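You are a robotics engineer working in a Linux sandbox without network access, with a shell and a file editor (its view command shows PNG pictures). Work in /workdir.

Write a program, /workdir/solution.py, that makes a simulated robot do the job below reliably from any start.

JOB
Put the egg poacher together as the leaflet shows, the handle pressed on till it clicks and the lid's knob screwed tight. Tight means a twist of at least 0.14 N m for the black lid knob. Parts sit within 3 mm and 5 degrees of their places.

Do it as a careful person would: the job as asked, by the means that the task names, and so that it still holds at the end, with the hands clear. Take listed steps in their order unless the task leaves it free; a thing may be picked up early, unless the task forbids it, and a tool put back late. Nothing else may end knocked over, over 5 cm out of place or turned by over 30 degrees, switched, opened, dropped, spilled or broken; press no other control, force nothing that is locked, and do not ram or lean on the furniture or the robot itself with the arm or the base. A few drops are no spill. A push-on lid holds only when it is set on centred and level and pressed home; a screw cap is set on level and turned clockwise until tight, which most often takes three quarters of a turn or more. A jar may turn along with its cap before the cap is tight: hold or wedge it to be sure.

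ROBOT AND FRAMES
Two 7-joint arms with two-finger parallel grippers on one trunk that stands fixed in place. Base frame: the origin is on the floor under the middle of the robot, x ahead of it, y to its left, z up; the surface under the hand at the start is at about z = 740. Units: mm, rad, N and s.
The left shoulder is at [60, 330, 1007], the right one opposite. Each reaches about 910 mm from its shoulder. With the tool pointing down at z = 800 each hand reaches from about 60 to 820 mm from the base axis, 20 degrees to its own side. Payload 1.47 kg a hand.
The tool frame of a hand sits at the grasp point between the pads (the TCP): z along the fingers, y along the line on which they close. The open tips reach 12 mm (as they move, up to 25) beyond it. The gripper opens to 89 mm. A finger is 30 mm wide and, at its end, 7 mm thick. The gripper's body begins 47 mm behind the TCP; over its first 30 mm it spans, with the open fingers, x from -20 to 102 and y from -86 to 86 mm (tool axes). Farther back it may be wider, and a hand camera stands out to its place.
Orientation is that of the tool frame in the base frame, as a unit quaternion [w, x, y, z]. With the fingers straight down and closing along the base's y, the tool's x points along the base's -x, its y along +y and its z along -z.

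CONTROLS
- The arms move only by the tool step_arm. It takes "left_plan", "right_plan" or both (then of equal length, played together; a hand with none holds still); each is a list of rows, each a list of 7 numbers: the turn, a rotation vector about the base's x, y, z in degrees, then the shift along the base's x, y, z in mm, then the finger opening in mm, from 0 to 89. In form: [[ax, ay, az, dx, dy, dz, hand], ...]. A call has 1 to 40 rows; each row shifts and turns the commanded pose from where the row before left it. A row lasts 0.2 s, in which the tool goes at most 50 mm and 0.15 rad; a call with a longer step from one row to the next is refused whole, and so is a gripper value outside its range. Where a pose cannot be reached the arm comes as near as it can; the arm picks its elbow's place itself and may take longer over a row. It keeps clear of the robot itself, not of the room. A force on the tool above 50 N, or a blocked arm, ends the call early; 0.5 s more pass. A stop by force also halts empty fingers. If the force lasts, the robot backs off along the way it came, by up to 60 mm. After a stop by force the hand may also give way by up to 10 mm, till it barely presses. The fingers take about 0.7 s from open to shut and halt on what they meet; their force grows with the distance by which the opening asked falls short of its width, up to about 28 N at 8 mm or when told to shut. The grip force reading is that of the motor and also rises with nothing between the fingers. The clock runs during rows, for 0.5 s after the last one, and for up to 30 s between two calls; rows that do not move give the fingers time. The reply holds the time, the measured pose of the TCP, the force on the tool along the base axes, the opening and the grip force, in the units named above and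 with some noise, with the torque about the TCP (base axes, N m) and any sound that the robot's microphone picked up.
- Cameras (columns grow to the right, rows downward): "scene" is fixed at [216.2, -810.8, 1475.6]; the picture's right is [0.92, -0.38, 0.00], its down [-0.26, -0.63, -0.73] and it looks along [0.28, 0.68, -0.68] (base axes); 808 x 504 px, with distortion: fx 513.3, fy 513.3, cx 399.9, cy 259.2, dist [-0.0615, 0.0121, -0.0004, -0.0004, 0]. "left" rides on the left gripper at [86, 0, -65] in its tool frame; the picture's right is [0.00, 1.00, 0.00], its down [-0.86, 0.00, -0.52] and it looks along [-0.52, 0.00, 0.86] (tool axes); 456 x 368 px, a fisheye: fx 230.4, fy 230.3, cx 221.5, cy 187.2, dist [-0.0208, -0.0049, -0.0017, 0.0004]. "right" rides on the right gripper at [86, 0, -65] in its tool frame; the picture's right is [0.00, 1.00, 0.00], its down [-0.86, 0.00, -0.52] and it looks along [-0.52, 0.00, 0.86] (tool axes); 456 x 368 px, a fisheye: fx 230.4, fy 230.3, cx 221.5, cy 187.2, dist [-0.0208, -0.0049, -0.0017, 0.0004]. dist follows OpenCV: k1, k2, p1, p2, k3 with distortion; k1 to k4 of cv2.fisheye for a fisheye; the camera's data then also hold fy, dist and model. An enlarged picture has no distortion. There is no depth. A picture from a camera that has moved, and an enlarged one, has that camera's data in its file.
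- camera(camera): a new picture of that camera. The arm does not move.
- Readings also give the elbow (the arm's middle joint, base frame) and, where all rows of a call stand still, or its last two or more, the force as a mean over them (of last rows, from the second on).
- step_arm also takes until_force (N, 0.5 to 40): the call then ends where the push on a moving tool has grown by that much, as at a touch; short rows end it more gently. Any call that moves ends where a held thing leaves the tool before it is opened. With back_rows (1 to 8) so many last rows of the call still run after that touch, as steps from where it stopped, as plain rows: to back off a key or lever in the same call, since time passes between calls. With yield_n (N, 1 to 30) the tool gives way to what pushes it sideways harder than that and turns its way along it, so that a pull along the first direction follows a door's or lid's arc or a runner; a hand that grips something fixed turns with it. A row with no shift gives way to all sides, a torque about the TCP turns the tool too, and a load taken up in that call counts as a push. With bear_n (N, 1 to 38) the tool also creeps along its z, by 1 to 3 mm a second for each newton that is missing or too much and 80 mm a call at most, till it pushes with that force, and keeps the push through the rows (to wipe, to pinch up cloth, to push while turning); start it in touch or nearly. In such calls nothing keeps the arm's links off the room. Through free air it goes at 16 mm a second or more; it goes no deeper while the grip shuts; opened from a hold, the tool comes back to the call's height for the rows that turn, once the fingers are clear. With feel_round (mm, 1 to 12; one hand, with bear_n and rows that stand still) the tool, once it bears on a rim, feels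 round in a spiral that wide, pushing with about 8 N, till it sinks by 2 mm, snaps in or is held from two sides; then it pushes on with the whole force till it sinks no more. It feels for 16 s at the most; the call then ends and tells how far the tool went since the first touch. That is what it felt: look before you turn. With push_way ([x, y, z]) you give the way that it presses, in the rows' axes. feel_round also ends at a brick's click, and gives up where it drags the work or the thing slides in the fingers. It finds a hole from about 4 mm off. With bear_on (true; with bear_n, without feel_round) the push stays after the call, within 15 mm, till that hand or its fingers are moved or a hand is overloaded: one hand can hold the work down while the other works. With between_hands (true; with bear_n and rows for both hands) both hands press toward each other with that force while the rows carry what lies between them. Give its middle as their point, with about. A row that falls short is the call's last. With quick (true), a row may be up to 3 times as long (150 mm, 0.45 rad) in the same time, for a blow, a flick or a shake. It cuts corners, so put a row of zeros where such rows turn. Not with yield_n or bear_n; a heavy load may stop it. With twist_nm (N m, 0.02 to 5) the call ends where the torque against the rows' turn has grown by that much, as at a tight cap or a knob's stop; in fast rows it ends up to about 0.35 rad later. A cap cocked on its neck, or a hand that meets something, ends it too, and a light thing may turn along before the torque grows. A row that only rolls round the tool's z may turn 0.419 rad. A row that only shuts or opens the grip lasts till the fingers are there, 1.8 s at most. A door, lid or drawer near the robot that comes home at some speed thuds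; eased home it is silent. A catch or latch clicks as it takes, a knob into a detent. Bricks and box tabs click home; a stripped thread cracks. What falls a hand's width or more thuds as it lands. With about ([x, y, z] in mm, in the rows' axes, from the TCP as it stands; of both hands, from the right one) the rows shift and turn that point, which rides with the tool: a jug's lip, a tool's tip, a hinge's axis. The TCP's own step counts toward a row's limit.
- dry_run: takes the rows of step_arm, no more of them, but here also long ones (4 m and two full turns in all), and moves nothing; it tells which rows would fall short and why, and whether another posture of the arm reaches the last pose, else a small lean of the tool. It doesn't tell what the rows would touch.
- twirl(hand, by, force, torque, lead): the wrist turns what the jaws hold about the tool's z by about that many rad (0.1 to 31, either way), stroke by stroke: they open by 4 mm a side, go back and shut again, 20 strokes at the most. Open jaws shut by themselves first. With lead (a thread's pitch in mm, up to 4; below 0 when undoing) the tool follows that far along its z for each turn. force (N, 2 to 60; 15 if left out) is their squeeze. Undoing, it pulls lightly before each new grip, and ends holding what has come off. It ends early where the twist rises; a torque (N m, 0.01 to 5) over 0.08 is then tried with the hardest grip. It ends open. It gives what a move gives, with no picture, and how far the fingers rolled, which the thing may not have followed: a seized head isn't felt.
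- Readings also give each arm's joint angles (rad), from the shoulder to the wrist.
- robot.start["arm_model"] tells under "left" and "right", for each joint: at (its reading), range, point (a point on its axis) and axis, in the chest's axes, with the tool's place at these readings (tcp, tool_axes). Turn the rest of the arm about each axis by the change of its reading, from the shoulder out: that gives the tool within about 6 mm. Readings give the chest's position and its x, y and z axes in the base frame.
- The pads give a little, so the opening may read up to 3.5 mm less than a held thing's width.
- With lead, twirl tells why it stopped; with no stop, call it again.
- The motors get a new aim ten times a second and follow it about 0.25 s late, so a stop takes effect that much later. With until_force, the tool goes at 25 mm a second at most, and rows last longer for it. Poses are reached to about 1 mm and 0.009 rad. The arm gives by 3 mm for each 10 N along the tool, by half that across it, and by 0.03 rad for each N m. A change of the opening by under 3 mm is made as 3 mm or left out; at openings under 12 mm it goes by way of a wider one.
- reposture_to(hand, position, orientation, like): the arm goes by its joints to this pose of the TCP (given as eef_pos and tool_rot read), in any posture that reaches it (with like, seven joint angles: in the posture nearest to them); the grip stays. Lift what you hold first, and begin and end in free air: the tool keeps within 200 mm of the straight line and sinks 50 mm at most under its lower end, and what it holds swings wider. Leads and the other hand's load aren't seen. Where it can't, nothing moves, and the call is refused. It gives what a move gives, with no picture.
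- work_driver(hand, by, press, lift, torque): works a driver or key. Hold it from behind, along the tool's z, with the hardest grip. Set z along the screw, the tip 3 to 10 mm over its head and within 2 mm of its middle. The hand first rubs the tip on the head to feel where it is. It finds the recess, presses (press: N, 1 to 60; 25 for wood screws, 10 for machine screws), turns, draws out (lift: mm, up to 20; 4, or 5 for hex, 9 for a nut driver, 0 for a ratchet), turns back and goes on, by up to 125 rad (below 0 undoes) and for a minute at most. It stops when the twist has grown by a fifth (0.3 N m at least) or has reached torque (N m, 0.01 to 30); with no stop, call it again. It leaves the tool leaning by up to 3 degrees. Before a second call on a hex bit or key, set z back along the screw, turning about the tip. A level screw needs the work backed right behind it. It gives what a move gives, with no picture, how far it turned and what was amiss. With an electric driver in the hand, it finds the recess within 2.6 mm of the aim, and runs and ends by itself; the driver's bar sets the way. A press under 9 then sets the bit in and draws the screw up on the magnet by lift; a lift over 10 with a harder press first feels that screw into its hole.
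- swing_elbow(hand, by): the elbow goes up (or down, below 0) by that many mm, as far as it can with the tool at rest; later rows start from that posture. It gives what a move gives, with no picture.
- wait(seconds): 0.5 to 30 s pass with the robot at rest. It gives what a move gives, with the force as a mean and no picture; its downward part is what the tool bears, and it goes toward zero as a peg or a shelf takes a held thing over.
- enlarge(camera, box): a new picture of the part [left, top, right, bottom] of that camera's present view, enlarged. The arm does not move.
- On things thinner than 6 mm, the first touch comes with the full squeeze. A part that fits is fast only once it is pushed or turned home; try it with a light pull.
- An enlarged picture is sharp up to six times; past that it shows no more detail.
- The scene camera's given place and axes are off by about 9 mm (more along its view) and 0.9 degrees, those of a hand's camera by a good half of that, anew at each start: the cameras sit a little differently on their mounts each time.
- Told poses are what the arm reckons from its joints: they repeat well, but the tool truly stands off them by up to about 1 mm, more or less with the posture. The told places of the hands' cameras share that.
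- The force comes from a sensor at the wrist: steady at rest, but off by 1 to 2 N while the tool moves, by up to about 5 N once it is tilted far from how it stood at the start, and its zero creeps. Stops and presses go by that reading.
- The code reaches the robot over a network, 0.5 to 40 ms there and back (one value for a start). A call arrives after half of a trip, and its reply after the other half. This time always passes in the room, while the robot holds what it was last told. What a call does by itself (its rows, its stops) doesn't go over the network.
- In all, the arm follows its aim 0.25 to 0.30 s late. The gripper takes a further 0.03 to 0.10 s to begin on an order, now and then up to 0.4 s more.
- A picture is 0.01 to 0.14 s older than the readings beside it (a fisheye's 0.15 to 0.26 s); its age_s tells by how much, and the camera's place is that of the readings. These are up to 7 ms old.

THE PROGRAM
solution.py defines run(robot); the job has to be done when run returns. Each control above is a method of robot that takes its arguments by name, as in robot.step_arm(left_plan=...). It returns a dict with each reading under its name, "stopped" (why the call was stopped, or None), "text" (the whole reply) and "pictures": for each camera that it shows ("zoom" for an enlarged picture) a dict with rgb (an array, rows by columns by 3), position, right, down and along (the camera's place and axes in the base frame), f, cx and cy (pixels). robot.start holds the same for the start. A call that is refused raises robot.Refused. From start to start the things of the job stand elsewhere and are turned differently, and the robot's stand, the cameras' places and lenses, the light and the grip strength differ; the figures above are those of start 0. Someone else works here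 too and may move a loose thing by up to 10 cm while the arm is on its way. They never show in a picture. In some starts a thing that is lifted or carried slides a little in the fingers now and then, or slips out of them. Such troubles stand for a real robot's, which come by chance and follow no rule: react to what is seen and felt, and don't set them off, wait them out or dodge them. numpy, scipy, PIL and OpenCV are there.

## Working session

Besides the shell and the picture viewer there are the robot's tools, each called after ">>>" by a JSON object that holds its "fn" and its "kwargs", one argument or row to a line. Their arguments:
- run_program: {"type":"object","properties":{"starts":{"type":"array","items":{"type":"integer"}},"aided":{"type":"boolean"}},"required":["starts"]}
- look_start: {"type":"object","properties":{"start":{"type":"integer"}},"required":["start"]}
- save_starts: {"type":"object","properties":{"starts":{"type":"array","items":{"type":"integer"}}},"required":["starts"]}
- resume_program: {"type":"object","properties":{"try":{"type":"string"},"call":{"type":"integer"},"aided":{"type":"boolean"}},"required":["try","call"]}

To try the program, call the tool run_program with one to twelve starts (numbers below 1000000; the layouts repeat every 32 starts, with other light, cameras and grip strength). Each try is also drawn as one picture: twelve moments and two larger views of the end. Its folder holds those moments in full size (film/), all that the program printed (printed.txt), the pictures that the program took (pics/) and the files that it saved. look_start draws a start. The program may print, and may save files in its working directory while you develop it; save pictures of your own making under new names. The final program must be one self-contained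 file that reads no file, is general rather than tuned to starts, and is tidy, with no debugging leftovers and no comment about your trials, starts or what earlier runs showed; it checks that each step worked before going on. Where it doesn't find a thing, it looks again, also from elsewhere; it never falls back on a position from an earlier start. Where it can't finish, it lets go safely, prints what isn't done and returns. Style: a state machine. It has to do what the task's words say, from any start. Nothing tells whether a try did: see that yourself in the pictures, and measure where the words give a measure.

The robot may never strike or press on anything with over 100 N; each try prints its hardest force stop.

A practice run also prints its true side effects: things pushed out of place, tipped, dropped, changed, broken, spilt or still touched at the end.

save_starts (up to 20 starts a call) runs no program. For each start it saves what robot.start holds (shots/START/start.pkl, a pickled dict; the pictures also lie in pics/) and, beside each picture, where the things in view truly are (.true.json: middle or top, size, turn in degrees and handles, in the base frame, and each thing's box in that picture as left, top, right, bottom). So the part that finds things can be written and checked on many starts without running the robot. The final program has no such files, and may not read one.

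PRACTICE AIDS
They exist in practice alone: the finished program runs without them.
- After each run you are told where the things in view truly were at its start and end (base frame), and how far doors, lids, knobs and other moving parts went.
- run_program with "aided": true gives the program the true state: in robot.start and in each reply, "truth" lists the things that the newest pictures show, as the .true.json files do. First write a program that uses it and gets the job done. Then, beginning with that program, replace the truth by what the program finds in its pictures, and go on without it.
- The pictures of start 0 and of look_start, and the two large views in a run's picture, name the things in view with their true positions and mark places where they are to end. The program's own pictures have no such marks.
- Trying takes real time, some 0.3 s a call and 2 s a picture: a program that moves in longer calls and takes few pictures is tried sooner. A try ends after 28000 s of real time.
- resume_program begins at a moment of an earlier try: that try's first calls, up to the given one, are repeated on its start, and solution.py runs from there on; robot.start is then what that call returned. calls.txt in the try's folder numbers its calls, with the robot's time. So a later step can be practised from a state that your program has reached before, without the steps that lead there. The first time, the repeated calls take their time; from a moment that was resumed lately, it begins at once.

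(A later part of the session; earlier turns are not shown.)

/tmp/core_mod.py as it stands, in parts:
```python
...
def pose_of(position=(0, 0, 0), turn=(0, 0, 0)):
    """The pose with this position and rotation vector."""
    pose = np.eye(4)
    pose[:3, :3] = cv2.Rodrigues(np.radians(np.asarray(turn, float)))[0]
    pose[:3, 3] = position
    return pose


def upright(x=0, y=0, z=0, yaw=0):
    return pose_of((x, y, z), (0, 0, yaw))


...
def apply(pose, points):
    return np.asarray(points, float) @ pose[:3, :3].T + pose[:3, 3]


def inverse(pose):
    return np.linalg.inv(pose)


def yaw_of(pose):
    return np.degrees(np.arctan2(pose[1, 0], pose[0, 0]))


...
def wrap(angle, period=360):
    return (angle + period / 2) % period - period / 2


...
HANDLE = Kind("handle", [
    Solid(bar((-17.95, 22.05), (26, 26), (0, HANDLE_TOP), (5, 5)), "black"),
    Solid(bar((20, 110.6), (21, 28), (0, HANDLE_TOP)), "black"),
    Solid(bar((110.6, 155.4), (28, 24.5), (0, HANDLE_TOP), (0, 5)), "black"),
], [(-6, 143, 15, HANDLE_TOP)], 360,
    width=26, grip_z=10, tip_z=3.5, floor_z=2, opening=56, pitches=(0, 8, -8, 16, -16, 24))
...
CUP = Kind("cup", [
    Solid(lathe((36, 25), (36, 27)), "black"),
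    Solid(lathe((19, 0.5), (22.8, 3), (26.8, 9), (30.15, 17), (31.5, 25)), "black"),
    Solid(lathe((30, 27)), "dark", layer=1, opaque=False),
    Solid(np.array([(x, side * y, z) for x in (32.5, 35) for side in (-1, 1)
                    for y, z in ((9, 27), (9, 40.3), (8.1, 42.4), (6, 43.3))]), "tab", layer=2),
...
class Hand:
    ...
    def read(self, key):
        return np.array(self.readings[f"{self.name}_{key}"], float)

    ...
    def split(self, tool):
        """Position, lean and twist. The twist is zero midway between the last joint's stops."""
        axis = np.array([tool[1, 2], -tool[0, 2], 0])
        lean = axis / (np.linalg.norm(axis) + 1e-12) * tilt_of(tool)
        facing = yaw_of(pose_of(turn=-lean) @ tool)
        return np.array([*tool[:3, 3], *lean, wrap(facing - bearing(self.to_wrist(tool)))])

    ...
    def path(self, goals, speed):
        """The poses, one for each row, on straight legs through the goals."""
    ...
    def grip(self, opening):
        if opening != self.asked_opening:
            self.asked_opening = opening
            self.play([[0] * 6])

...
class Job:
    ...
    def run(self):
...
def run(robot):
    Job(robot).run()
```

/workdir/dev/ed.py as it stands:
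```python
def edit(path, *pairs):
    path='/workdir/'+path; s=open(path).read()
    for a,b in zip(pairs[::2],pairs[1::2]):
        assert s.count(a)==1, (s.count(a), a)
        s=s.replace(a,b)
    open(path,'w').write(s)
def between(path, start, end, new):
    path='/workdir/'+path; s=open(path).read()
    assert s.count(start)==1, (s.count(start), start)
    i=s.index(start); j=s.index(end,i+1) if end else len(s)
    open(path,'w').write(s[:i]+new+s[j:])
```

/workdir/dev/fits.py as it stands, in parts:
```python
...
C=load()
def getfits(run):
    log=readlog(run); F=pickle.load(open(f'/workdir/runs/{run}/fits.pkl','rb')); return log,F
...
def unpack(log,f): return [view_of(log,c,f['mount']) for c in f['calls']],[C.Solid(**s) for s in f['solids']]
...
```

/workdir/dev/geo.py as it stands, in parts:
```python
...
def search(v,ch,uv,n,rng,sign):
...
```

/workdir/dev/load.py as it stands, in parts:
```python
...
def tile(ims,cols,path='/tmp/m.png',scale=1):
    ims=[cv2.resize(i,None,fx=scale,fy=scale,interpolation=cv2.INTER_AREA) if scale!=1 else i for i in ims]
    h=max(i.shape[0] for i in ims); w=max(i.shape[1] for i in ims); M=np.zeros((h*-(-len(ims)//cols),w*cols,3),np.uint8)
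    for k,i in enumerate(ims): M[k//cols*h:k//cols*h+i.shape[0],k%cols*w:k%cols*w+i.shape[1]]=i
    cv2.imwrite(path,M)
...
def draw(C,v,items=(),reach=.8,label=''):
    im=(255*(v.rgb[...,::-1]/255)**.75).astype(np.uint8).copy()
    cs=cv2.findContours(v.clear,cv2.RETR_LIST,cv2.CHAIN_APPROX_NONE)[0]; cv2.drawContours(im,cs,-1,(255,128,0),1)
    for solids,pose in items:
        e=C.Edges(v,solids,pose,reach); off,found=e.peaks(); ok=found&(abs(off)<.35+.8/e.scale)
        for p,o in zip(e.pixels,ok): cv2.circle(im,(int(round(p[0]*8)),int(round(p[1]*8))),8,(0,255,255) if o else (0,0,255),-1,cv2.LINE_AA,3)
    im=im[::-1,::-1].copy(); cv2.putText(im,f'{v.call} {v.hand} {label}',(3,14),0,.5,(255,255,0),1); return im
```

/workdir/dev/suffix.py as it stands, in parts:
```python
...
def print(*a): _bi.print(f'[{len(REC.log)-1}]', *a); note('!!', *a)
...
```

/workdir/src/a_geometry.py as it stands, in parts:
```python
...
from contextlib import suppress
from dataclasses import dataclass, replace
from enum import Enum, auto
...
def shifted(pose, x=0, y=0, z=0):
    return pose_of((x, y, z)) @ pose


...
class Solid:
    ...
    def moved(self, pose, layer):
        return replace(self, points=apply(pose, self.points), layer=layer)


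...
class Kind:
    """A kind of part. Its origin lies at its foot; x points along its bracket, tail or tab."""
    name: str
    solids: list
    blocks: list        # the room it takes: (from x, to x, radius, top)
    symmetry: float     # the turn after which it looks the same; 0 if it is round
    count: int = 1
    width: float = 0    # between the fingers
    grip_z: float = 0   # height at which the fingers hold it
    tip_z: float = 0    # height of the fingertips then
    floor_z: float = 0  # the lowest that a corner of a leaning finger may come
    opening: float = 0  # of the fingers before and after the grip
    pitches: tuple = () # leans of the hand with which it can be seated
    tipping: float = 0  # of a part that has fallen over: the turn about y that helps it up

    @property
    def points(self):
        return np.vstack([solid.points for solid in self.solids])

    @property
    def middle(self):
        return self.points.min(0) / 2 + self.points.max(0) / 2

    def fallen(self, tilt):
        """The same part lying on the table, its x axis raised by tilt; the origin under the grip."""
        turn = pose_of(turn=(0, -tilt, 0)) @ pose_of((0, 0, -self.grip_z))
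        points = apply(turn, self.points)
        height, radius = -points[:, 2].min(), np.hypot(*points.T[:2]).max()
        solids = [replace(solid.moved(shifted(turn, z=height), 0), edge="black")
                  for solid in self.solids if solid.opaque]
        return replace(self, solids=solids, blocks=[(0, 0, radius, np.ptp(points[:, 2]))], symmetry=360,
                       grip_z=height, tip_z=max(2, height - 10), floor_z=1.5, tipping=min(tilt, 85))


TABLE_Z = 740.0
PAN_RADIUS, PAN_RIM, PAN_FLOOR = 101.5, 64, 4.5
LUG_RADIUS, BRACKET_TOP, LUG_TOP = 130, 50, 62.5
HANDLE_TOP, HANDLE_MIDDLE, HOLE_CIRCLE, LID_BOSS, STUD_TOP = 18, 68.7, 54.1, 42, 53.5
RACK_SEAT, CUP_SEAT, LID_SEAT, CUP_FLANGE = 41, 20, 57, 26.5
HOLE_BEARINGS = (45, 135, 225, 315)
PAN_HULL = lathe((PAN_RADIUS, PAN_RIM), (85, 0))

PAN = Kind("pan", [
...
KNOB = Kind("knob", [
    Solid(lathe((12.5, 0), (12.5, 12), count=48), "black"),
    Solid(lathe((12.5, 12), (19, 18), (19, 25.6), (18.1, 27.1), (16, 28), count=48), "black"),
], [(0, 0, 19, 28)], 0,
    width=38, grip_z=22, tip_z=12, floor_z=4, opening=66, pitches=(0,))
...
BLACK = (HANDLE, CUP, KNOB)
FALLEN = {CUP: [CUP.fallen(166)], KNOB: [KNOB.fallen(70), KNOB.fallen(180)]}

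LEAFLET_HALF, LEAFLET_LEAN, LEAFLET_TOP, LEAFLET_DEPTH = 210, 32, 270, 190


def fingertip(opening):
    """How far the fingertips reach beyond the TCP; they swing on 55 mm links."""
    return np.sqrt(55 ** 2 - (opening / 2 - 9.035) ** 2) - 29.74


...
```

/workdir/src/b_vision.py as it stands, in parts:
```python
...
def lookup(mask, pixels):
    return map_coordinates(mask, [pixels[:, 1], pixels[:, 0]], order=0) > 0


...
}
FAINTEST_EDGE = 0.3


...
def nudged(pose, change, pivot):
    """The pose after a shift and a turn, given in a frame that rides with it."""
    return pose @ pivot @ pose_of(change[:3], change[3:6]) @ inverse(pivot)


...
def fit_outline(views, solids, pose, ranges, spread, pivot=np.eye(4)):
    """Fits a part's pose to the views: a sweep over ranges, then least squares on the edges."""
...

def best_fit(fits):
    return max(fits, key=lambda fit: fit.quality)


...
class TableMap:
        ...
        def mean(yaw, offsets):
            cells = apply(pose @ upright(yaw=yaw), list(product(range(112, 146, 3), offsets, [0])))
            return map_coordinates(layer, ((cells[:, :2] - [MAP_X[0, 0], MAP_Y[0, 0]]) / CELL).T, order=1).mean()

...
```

```bash
cd /workdir/dev && for s in 0 2 5 7 9 12 14; do echo "-- $s"; grep -E "inspect_doubtful|astray" ../runs/035_start$s/notes.txt | tail -4 | cut -c1-170; done; python3 - <<'EOF'
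import subprocess,re
specs=[]
for s in (0,2,5,7,9,12,14):
    ids=[re.search(r'fit#(\d+)',l).group(1) for l in open(f'/workdir/runs/035_start{s}/notes.txt') if 'inspect_doubtful' in l]
    if ids: specs.append(f'035_start{s}:{ids[-1]}')
subprocess.run(['python3','fits.py',*specs,'-r','-c','4','-s','0.6'])
EOF
```

```text
-- 0
[242] astray cup 0.71 (array([530., -20., 768.]), 25, 'err [-6.   2.1 -4.8] yaw 140.0 tilt 34/25')
[254]   fit#30 inspect_doubtful cup q 0.30 n 1187 moved [-9.   6.8  0. ] [ 0.  0. -5.] err [-4.   1.2 -2.8] yaw -5.0 tilt 34/0
[292] astray cup 0.73 (array([530., -20., 768.]), 25, 'err [-6.   2.1 -4.8] yaw 140.0 tilt 34/25')
[304]   fit#36 inspect_doubtful cup q 0.28 n 1186 moved [-9.1  7.2  0. ] [ 0.  0. -7.] err [-3.9  0.8 -2.8] yaw -7.0 tilt 34/0
-- 2
[221] astray cup 0.6 (array([625., -40., 788.]), 25, 'err [0.1 1.  0.2] yaw 12.0 tilt 3/25')
[231]   fit#33 inspect_doubtful cup q 0.56 n 1153 moved [ 8.8 -1.3  0. ] [  0.    0.  -11.2] err [-0.2 -0.3  2.2] yaw 0.8 tilt 3/0
[263] astray cup 0.63 (array([630., -40., 784.]), 13, 'err [ 0.6 -0.7 -2.2] yaw -8.0 tilt 3/13')
[273]   fit#37 inspect_doubtful cup q 0.56 n 1149 moved [ 3.7 -1.2  0. ] [  0.    0.  -11.4] err [-0.3 -0.2 -1.6] yaw 0.6 tilt 3/0
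-- 5
[320] astray cup 0.66 (array([625.,   5., 788.]), 25, 'err [-1.9  1.   0.2] yaw 148.0 tilt 3/25')
[335]   fit#53 inspect_doubtful cup q 0.48 n 1182 moved [-9.6  5.4  0. ] [0.  0.  1.7] err [0.  1.1 2.2] yaw -0.3 tilt 3/0
[366] astray cup 0.64 (array([630.,  10., 786.]), 19, 'err [-2.5 -0.1 -0.9] yaw 88.0 tilt 3/19')
[381]   fit#57 inspect_doubtful cup q 0.62 n 1182 moved [-1.9  6.6  0. ] [0.  0.  3.1] err [-1.   1.3  0.3] yaw 1.1 tilt 3/0
-- 7
[234] astray cup 0.49 (array([515.,  30., 788.]), 25, 'err [ 0.1  1.  -5.8] yaw 158.0 tilt 31/25')
[249]   fit#28 inspect_doubtful cup q 0.24 n 1185 moved [-6.2 -0.2  0. ] [ 0.   0.  -2.8] err [-3.7  4.3 -3.8] yaw 5.2 tilt 31/0
[286] astray cup 0.47 (array([510.,  35., 788.]), 25, 'err [-4.9  6.  -5.8] yaw 158.0 tilt 31/25')
[299]   fit#34 inspect_doubtful cup q 0.23 n 1194 moved [-8.2  6.9  0. ] [ 0.   0.  -8.3] err [-3.4  4.1 -3.8] yaw -0.3 tilt 31/0
-- 9
[261] astray cup 0.63 (array([575., -85., 768.]), 25, 'err [-7.4 -0.9 -4.8] yaw -148.0 tilt 31/25')
[273]   fit#29 inspect_doubtful cup q 0.29 n 1180 moved [ -9.6 -12.5   0. ] [ 0.   0.  15.5] err [-1.4  2.  -2.8] yaw -2.5 tilt 31/0
[310] astray cup 0.64 (array([580., -75., 768.]), 25, 'err [-4.   0.1 -4.8] yaw 152.0 tilt 31/25')
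[322]   fit#35 inspect_doubtful cup q 0.28 n 1180 moved [-8.8  3.   0. ] [  0.    0.  -13.8] err [-2.2  3.  -2.8] yaw -1.8 tilt 31/0
-- 12
[200] astray cup 0.51 (array([615., 100., 788.]), 25, 'err [ 3.1 -1.  -6.8] yaw 87.0 tilt 37/25')
[211]   fit#26 inspect_doubtful cup q 0.20 n 1161 moved [ 1.4 -3.3  0. ] [ 0.   0.  -7.6] err [-3.2 -3.2 -4.8] yaw 109.4 tilt 37/0
[247] astray cup 0.56 (array([615., 110., 786.]), 19, 'err [-0.6  4.5 -7.9] yaw 47.0 tilt 37/19')
[258]   fit#31 inspect_doubtful cup q 0.21 n 468 moved [0.9 3.5 0. ] [0.  0.  4.2] err [-8.6  6.4 -6.7] yaw -118.8 tilt 37/0
-- 14
[184]   fit#19 inspect_doubtful cup q 0.53 n 1184 moved [0.1 0.1 0. ] [ 0.   0.  -6.2] err [ 0.2 -2.3 -2.4] yaw -4.2 tilt 8/0
```

View /tmp/m.png

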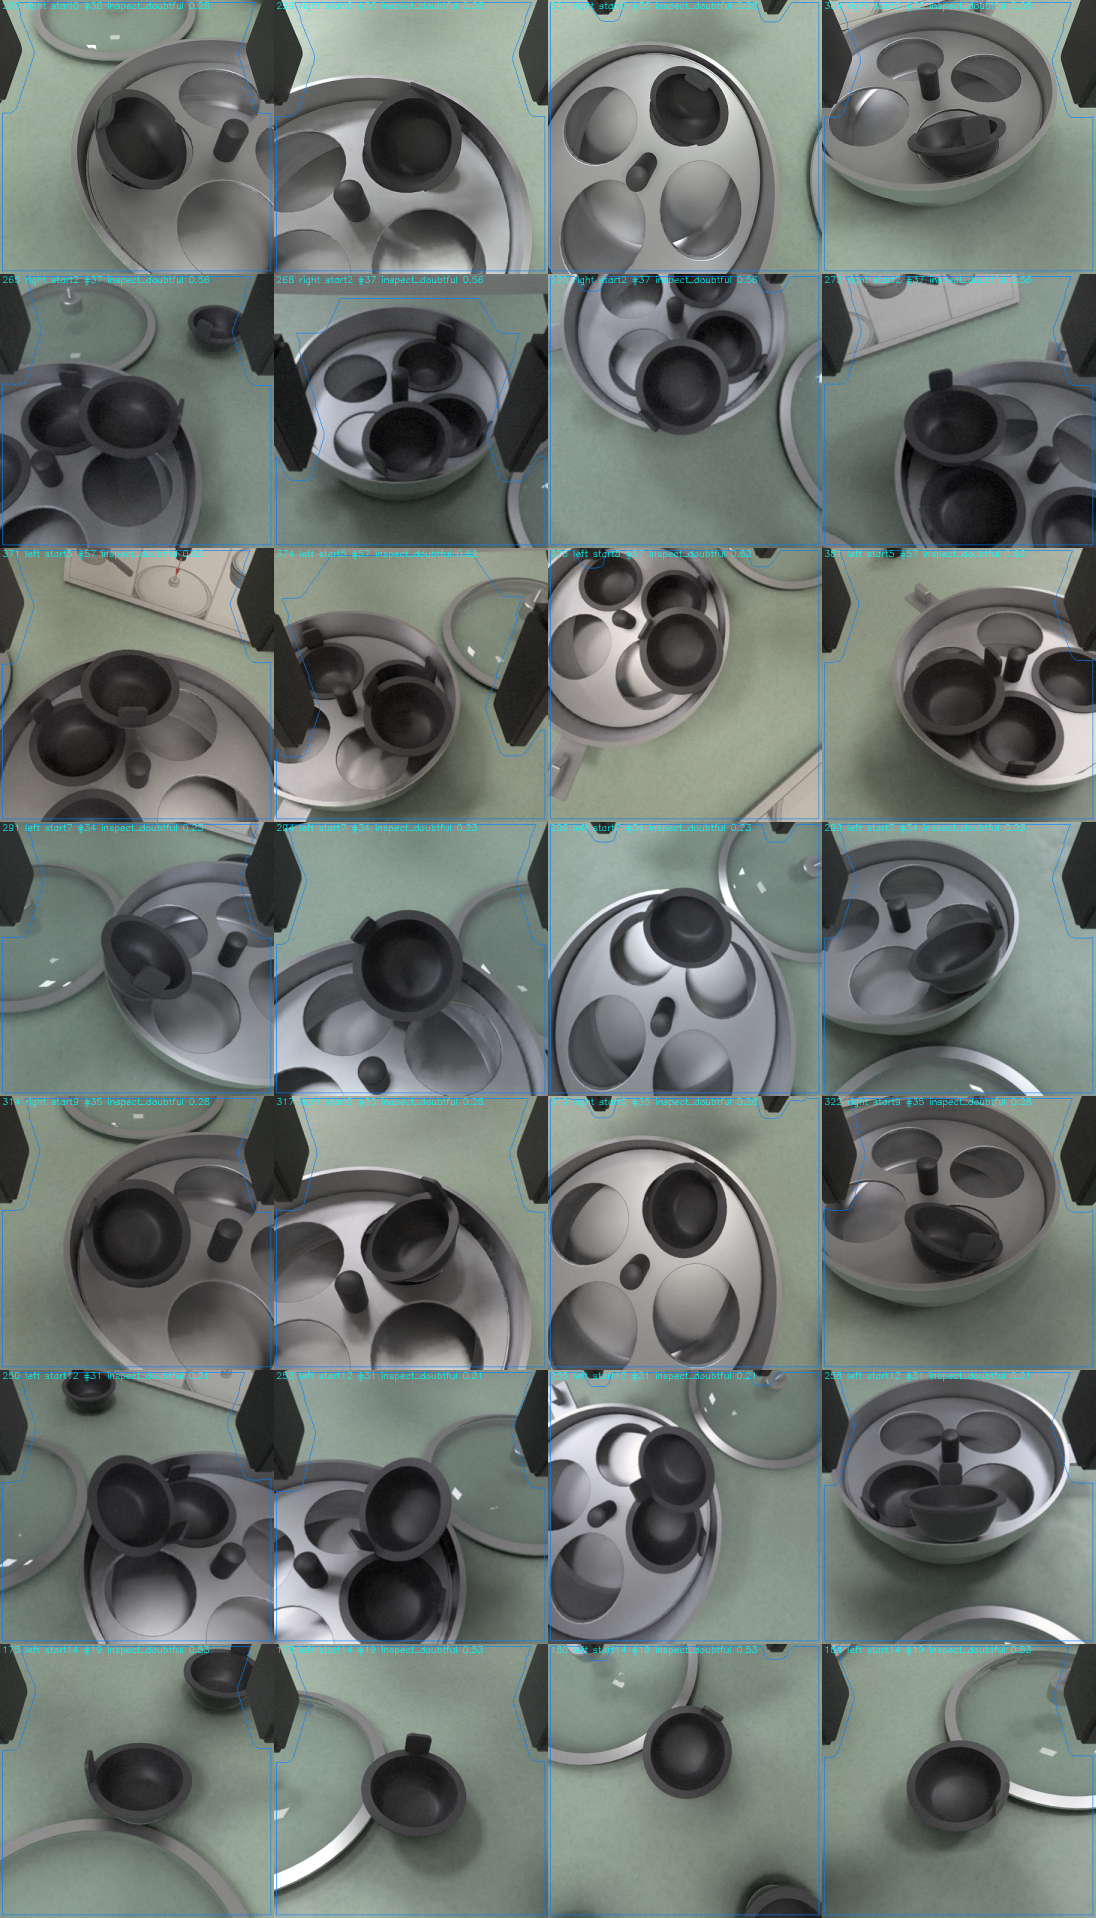

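```bash
cd /workdir/dev && cat > tmp_e.py <<'EOF'
from ed import *
edit('src/b_vision.py',
'''def best_fit(fits):''','''def fit_tumbled(views, kind, guess):
    """Fits a handle, cup or knob that may lie any way round: first its axis, then its turn about that."""
    if kind is HANDLE:
        pivot, solids, spins = pose_of(kind.middle, (0, 90, 0)), kind.solids, range(0, 180, 30)
        axes = [guess @ pivot @ pose_of((0, 0, along), (end, 0, 0)) for along in (-36, 0, 36) for end in (0, 180)]
        ranges = np.array([12, 8, 20, 6, 12, 0])
    else:
        pivot, solids, spins = pose_of(kind.middle), kind.solids[:2], range(0, 360, 30) if kind is CUP else [0]
        axes = [upright(*apply(guess, kind.middle), way) @ pose_of(turn=(0, tilt, 0))
                for tilt in range(0, 181, 30) for way in range(0, 360, 45 if tilt % 180 else 360)]
        ranges = np.array([12, 12, 12, 15, 15, 0])
    spread = np.array([20, 20, 20, 15, 15, 15 * bool(kind.symmetry)])
    fits = sorted((fit_outline(views, solids, axis @ inverse(pivot), ranges, spread * (ranges > 0), pivot)
                   for axis in axes), key=lambda fit: -fit.quality)
    pose = best_fit(fit_outline(views, solids, fit.pose, ranges / 2, spread * (ranges > 0), pivot)
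                    for fit in fits[:4]).pose
    return best_fit(fit_outline(views, kind.solids, nudged(pose, (0, 0, 0, 0, 0, spin), pivot),
                                (3, 3, 0, 0, 0, spread[5]), spread, pivot) for spin in spins)


def best_fit(fits):''')
EOF
python3 tmp_e.py; cat > t_tumble.py <<'EOF'
from fits import *
import time,glob,re,os
np.set_printoptions(precision=1,suppress=True,linewidth=200)
K={'cup':C.CUP,'knob':C.KNOB,'handle':C.HANDLE}; N={'cup':'poaching cup','knob':'knob','handle':'handle'}
def cases(globs):
    for d in sorted(sum([glob.glob('/workdir/runs/'+g) for g in globs],[])):
        if not os.path.exists(d+'/fits.pkl') or 'inspect_doubtful' not in open(d+'/notes.txt').read(): continue
        run=d.split('/')[-1]; log,F=getfits(run)
        for i,f in enumerate(F):
            if f['who']=='inspect_doubtful' and f['kind'] in K: yield run,i,f,unpack(log,f)[0]
if __name__=='__main__':
  ims=[]
  for run,i,f,V in cases(sys.argv[2:]):
    kind=K[f['kind']]; t0=time.time()
    fit=C.fit_tumbled(V,kind,f['start'])
    P=C.apply(fit.pose,kind.points); c=P.min(0)/2+P.max(0)/2
    T=[t for v in V for t in v.truth or [] if N[kind.name] in t['name']]
    t=min(T,key=lambda t:np.linalg.norm(t['centre']-c)) if T else dict(centre=c*0,tilt=-1,yaw=0)
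    print(run,i,kind.name,len(V),f'{time.time()-t0:.0f}s q {fit.quality:.2f} (was {f["q"]:.2f}) err',c-t['centre'],'tilt',round(np.degrees(np.arccos(fit.pose[2,2].clip(-1,1)))),t['tilt'],'yaw',round(C.wrap(C.yaw_of(fit.pose)-t['yaw'])) if kind.symmetry else '',flush=True)
    ims.append(draw(C,V[0],[(kind.solids,fit.pose)],label=f'{run} {i} {fit.quality:.2f}'))
  tile(ims,5,sys.argv[1],.7)
EOF
(python3 t_tumble.py /tmp/m.png '034*' > /tmp/a.txt 2>&1 & python3 t_tumble.py /tmp/m2.png '035*' > /tmp/b.txt 2>&1; wait); cat /tmp/a.txt /tmp/b.txt
```

```text
034_start10 9 handle 4 7s q 0.11 (was 0.04) err [-19.8  22.1  22.5] tilt 16 0 yaw 152
034_start10 10 handle 4 8s q 0.10 (was 0.01) err [ 40.3 360.1  50.1] tilt 90 0 yaw 154
034_start11 21 handle 4 7s q 0.08 (was 0.01) err [-182.5   89.9   48.3] tilt 71 90 yaw 38
034_start13 8 handle 4 8s q 0.11 (was 0.06) err [ 54.9  32.9 -10.6] tilt 27 31 yaw -70
034_start13 9 handle 4 7s q 0.05 (was 0.00) err [ 23.3 113.4  32.1] tilt 6 31 yaw -61
034_start4 5 handle 4 7s q 0.97 (was 0.18) err [-0.2  0.3  0.9] tilt 89 90 yaw 0
034_start8 6 handle 4 7s q 0.09 (was 0.01) err [-70.6 264.5  48. ] tilt 97 91 yaw 29
034_start8 7 handle 4 7s q 0.14 (was 0.07) err [ -2.5 -13.   -5.7] tilt 55 91 yaw -162
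034_start9 5 handle 4 7s q 0.93 (was 0.34) err [-1.5 -0.1 -0.5] tilt 2 2 yaw 0
035_start0 17 cup 4 26s q 0.78 (was 0.81) err [-0.8  0.2  1. ] tilt 1 0 yaw 1
035_start0 30 cup 4 26s q 0.64 (was 0.30) err [ 0.5 -0.8  4.5] tilt 34 34 yaw 0
035_start0 36 cup 4 20s q 0.65 (was 0.28) err [ 0.5 -0.7  4.6] tilt 34 34 yaw 0
035_start12 26 cup 4 15s q 0.74 (was 0.20) err [-1.1 -5.2 -1.8] tilt 37 37 yaw 0
035_start12 31 cup 4 14s q 0.72 (was 0.21) err [-1.  -5.2 -1.8] tilt 37 37 yaw 0
035_start14 19 cup 4 15s q 0.88 (was 0.53) err [ 0.2 -1.5 -1.2] tilt 8 8 yaw -1
035_start2 33 cup 4 14s q 0.70 (was 0.56) err [ 0.4 -0.2 -2.2] tilt 3 3 yaw 1
035_start2 37 cup 4 14s q 0.76 (was 0.56) err [ 0.2 -0.1 -1.9] tilt 3 3 yaw 0
035_start5 53 cup 4 14s q 0.33 (was 0.48) err [-0.  -0.6 -0.6] tilt 149 3 yaw -19
035_start5 57 cup 4 14s q 0.35 (was 0.62) err [ 1.5 -0.6  2.2] tilt 150 3 yaw 141
035_start7 28 cup 4 15s q 0.77 (was 0.24) err [1.4 0.6 1.1] tilt 32 31 yaw 0
035_start7 34 cup 4 15s q 0.74 (was 0.23) err [1.2 0.6 1.2] tilt 32 31 yaw 0
035_start9 29 cup 4 14s q 0.75 (was 0.29) err [-0.2 -2.1  0.9] tilt 31 31 yaw 1
035_start9 35 cup 4 15s q 0.75 (was 0.28) err [-0.2 -2.1  0.6] tilt 31 31 yaw 1
```

```bash
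cd /workdir/dev && cat > tmp_e.py <<'EOF'
from ed import *
edit('src/a_geometry.py','from dataclasses import dataclass, replace','from dataclasses import dataclass, field, replace')
between('src/a_geometry.py','    width: float = 0    # between','TABLE_Z = 740.0','''    width: float = 0        # between the fingers
    grip_z: float = 0       # height at which the fingers hold it
    tip_z: float = 0        # height of the fingertips then
    floor_z: float = 0      # the lowest that a corner of a leaning finger may come
    opening: float = 0      # of the fingers before and after the grip
    pitches: tuple = ()     # leans of the hand with which it can be seated, or tipped up

    # A part that has fallen over is a kind of its own.
    tipping: float = 0      # the turn about y that helps it up
    original: "Kind" = None
    rest: np.ndarray = field(default_factory=pose_of)       # the pose of the original in it

    @property
    def points(self):
        return np.vstack([solid.points for solid in self.solids])

    @property
    def middle(self):
        return self.points.min(0) / 2 + self.points.max(0) / 2

    def fallen(self, tilt, roll=0, grip=None, **changes):
        """The same part on the table, its x axis raised by tilt, with the origin under the grip."""
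        turn = pose_of(turn=(roll, 0, 0)) @ pose_of(turn=(0, -tilt, 0))
        turn = turn @ pose_of(-np.array(grip or (0, 0, self.grip_z)))
        points = apply(turn, self.points)
        (back, _, bottom), (front, radius, top) = points.min(0), points.max(0)
        rest = shifted(turn, z=-bottom)
        solids = [replace(solid.moved(rest, 0), edge="black") for solid in self.solids if solid.opaque]
        blocks = [(back + radius, front - radius, radius + 4, z) for z in np.linspace(0, top - bottom, 3)]
        return replace(self, solids=solids, blocks=blocks, symmetry=360, original=self, rest=rest,
                       grip_z=-bottom, tip_z=max(2, -bottom - 10), floor_z=1.5,
                       **{"tipping": min(tilt, 85), "pitches": (-10, -20), **changes})


''')
between('src/a_geometry.py','FALLEN = {','LEAFLET_HALF,','''
# A handle on its back or edge is first stood on its head, and then laid down the right way.
ON_HEAD = HANDLE.fallen(90, grip=(138, 0, 25), tipping=90, pitches=(-45, -38, -52))
FALLEN = {
    HANDLE: [ON_HEAD, *[HANDLE.fallen(180, roll, (138, 0, 9), width=width, tipping=90, pitches=(45, 38, 52))
                        for roll, width in ((0, 26), (90, 18), (-90, 18))]],
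    CUP: [CUP.fallen(166)],
    KNOB: [KNOB.fallen(70), KNOB.fallen(180)],
}

''')
between('src/b_vision.py','def fit_tumbled(','def best_fit(','''def fit_tumbled(views, kind, guess):
    """Fits a handle, cup or knob that may lie any way round: first its axis, then its turn about that."""
    if kind is HANDLE:
        pivot, spins = pose_of(kind.middle, (0, 90, 0)), range(0, 180, 30)
        axes = [guess @ pivot @ pose_of((0, 0, along), (end, 0, 0)) for along in (-36, 0, 36) for end in (0, 180)]
        ranges = np.array([12, 8, 20, 6, 12, 0])
    else:
        pivot, spins = pose_of(kind.middle), range(0, 360, 30) if kind is CUP else [0]
        axes = [upright(*apply(guess, kind.middle), way) @ pose_of(turn=(0, tilt, 0))
                for tilt in range(0, 181, 30) for way in range(0, 360, 45 if tilt % 180 else 360)]
        ranges = np.array([12, 12, 12, 15, 15, 0])

    def fit(pose, ranges):
        solids = [solid for solid in kind.solids
                  if (solid.opaque or pose[2, 2] > 0) and (solid.edge != "tab" or ranges[5])]
        return fit_outline(views, solids, pose, ranges, (20, 20, 20, 15, 15, ranges[5]), pivot)

    fits = sorted((fit(axis @ inverse(pivot), ranges) for axis in axes), key=lambda each: -each.quality)
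    pose = best_fit(fit(each.pose, ranges / 2) for each in fits[:4]).pose
    return best_fit(fit(nudged(pose, (0, 0, 0, 0, 0, spin), pivot), (3, 3, 0, 0, 0, 15 * bool(kind.symmetry)))
                    for spin in spins)


def find_slot(views, pose):
    """The handle's pose, rolled over if its dark slot shows on the other face."""
    def darkness(pose):
        seen = []
        for view in views:
            eye = apply(inverse(pose), view.eye)
            pixels = view.pixels(apply(pose, list(product((-4, 0, 4), (-1, 0, 1, -9, 9), [0]))))
            if eye[2] < -0.25 * np.linalg.norm(eye) and lookup(view.clear, pixels).all():
                light = map_coordinates(view.channels["light"], pixels.T[::-1], order=1).reshape(3, 5) + 5
                seen.append(1 - light[:, :3].mean() / np.median(light[:, 3:]))
        return max(seen, default=SLOT_DARKNESS)

    find_slot.last = [round(float(darkness(p)), 2) for p in (pose, pose @ pose_of((0, 0, HANDLE_TOP), (180, 0, 0)))]
    return max(pose, pose @ pose_of((0, 0, HANDLE_TOP), (180, 0, 0)), key=darkness)


''')
edit('src/b_vision.py','FAINTEST_EDGE = 0.3\n','FAINTEST_EDGE, SLOT_DARKNESS = 0.3, 0.2\n')
edit('src/a_geometry.py','''LEAFLET_HALF, LEAFLET_LEAN''','''LEAFLET_HALF, LEAFLET_LEAN''','''def fingertip(opening):''','''def resting(kind, pose):
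    """A part at any pose, as the kind, upright or fallen over, that lies most level there."""
    kind, pose = kind.original or kind, pose @ kind.rest
    return max(((other, pose @ upright(yaw=spin) @ inverse(other.rest)) for other in (kind, *FALLEN.get(kind, ()))
                for spin in range(0, 360, 360 if kind.symmetry else 4)), key=lambda pair: round(pair[1][2, 2], 6))


def fingertip(opening):''')
EOF
python3 tmp_e.py
sed -i 's/P=C.apply(fit.pose,kind.points); c=P.min(0)\/2+P.max(0)\/2/if kind is C.HANDLE: fit.pose=C.find_slot(V,fit.pose); print(C.find_slot.last,end=" ")\n    c=C.apply(fit.pose,kind.middle)/' t_tumble.py
sed -i "s/    fit=C.fit_tumbled(V,kind,f\['start'\])/    guess=f['start']\n    if kind is C.HANDLE and run<'035':\n        t=min((t for v in V for t in v.truth if 'handle' in t['name']),key=lambda t:np.linalg.norm(t['centre']-C.apply(guess,kind.middle)),default=None)\n        if t is None or np.linalg.norm(t['centre']-C.apply(guess,kind.middle))>60: continue\n        guess=C.upright(*(t['centre']+np.random.uniform(-8,8,3)),t['yaw']+4)@C.pose_of(turn=(0,25*(t['centre'][2]>780),0))@C.pose_of(-kind.middle)\n    elif len(V)==2 and abs(np.ptp(np.vstack([s['points'] for s in f['solids']]),axis=0)-np.ptp(kind.points,axis=0)).max()>1: guess=C.upright(*guess[:3,3])\n    fit=C.fit_tumbled(V,kind,guess)/" t_tumble.py
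(python3 t_tumble.py /tmp/m.png '034*' '02[2-4]*' > /tmp/a.txt 2>&1 & python3 t_tumble.py /tmp/m2.png '035*' '029*' '03[0-2]*' > /tmp/b.txt 2>&1; wait); cat /tmp/a.txt /tmp/b.txt
```

```text
024_start0 36 cup 2 17s q 0.68 (was 0.67) err [ 0.5  1.3 -0.5] tilt 1 0 yaw 0
024_start0 39 cup 2 17s q 0.68 (was 0.68) err [ 0.8  1.3 -0.3] tilt 1 0 yaw -1
[0.2, 0.03] 034_start10 9 handle 4 7s q 0.94 (was 0.04) err [-0.4 -1.1 -0.7] tilt 0 0 yaw 0
[0.2, 0.01] 034_start13 8 handle 4 6s q 0.73 (was 0.06) err [-0.6 -0.2 -0.4] tilt 31 31 yaw 0
[0.7, -0.05] 034_start4 5 handle 4 6s q 0.97 (was 0.18) err [-0.2  0.3  0.7] tilt 89 90 yaw 0
[0.66, -0.02] 034_start8 7 handle 4 7s q 0.90 (was 0.07) err [ 1.  -0.1  0.9] tilt 90 91 yaw 0
[0.2, 0.01] 034_start9 5 handle 4 6s q 0.93 (was 0.34) err [-1.4 -0.4 -0.5] tilt 2 2 yaw 0
029_start100 33 cup 2 17s q 0.68 (was 0.91) err [-2.  -1.1  0.9] tilt 166 166 yaw 60
029_start79 57 knob 2 7s q 0.00 (was 0.00) err [-30.7 -83.8   0. ] tilt 0 0 yaw 
032_start12 26 cup 2 16s q 0.88 (was 0.36) err [-2.1 -0.5 -0.9] tilt 18 18 yaw 0
032_start12 28 cup 2 17s q 0.90 (was 0.40) err [-2.  -0.5 -1. ] tilt 19 18 yaw 0
032_start14 46 cup 2 13s q 0.80 (was 1.00) err [ 0.6 -1.1  1.4] tilt 164 166 yaw 95
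032_start9 34 cup 2 11s q 0.86 (was 0.37) err [ 1.6 -1.8 -0.9] tilt 19 19 yaw 0
032_start9 36 cup 2 11s q 0.88 (was 0.36) err [ 1.9 -1.7 -0.7] tilt 19 19 yaw 0
035_start0 17 cup 4 21s q 0.78 (was 0.81) err [-0.8  0.2  0.9] tilt 1 0 yaw 1
035_start0 30 cup 4 22s q 0.64 (was 0.30) err [-1.3 -0.3 -0.1] tilt 34 34 yaw 0
035_start0 36 cup 4 21s q 0.65 (was 0.28) err [-1.2 -0.3  0. ] tilt 34 34 yaw 0
035_start12 26 cup 4 22s q 0.74 (was 0.20) err [-1.2  0.5 -0.3] tilt 37 37 yaw 0
035_start12 31 cup 4 22s q 0.72 (was 0.21) err [-1.1  0.6 -0.3] tilt 37 37 yaw 0
035_start14 19 cup 4 22s q 0.88 (was 0.53) err [ 0.1 -2.  -0.3] tilt 8 8 yaw -1
035_start2 33 cup 4 22s q 0.70 (was 0.56) err [-0.2 -0.2 -0.9] tilt 3 3 yaw 1
035_start2 37 cup 4 20s q 0.75 (was 0.56) err [-0.4 -0.  -0.6] tilt 3 3 yaw 0
035_start5 53 cup 4 20s q 0.70 (was 0.48) err [-0.7  1.3 -0.8] tilt 3 3 yaw 0
035_start5 57 cup 4 20s q 0.70 (was 0.62) err [-0.7  1.1 -0.8] tilt 3 3 yaw 0
035_start7 28 cup 4 20s q 0.77 (was 0.24) err [-0.2  2.1  0.2] tilt 32 31 yaw 0
035_start7 34 cup 4 20s q 0.74 (was 0.23) err [-0.3  2.1  0.3] tilt 32 31 yaw 0
035_start9 29 cup 4 21s q 0.75 (was 0.29) err [-0.9 -0.1 -0.8] tilt 31 31 yaw 1
035_start9 35 cup 4 21s q 0.75 (was 0.28) err [-1.  -0.1 -1. ] tilt 31 31 yaw 1
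```

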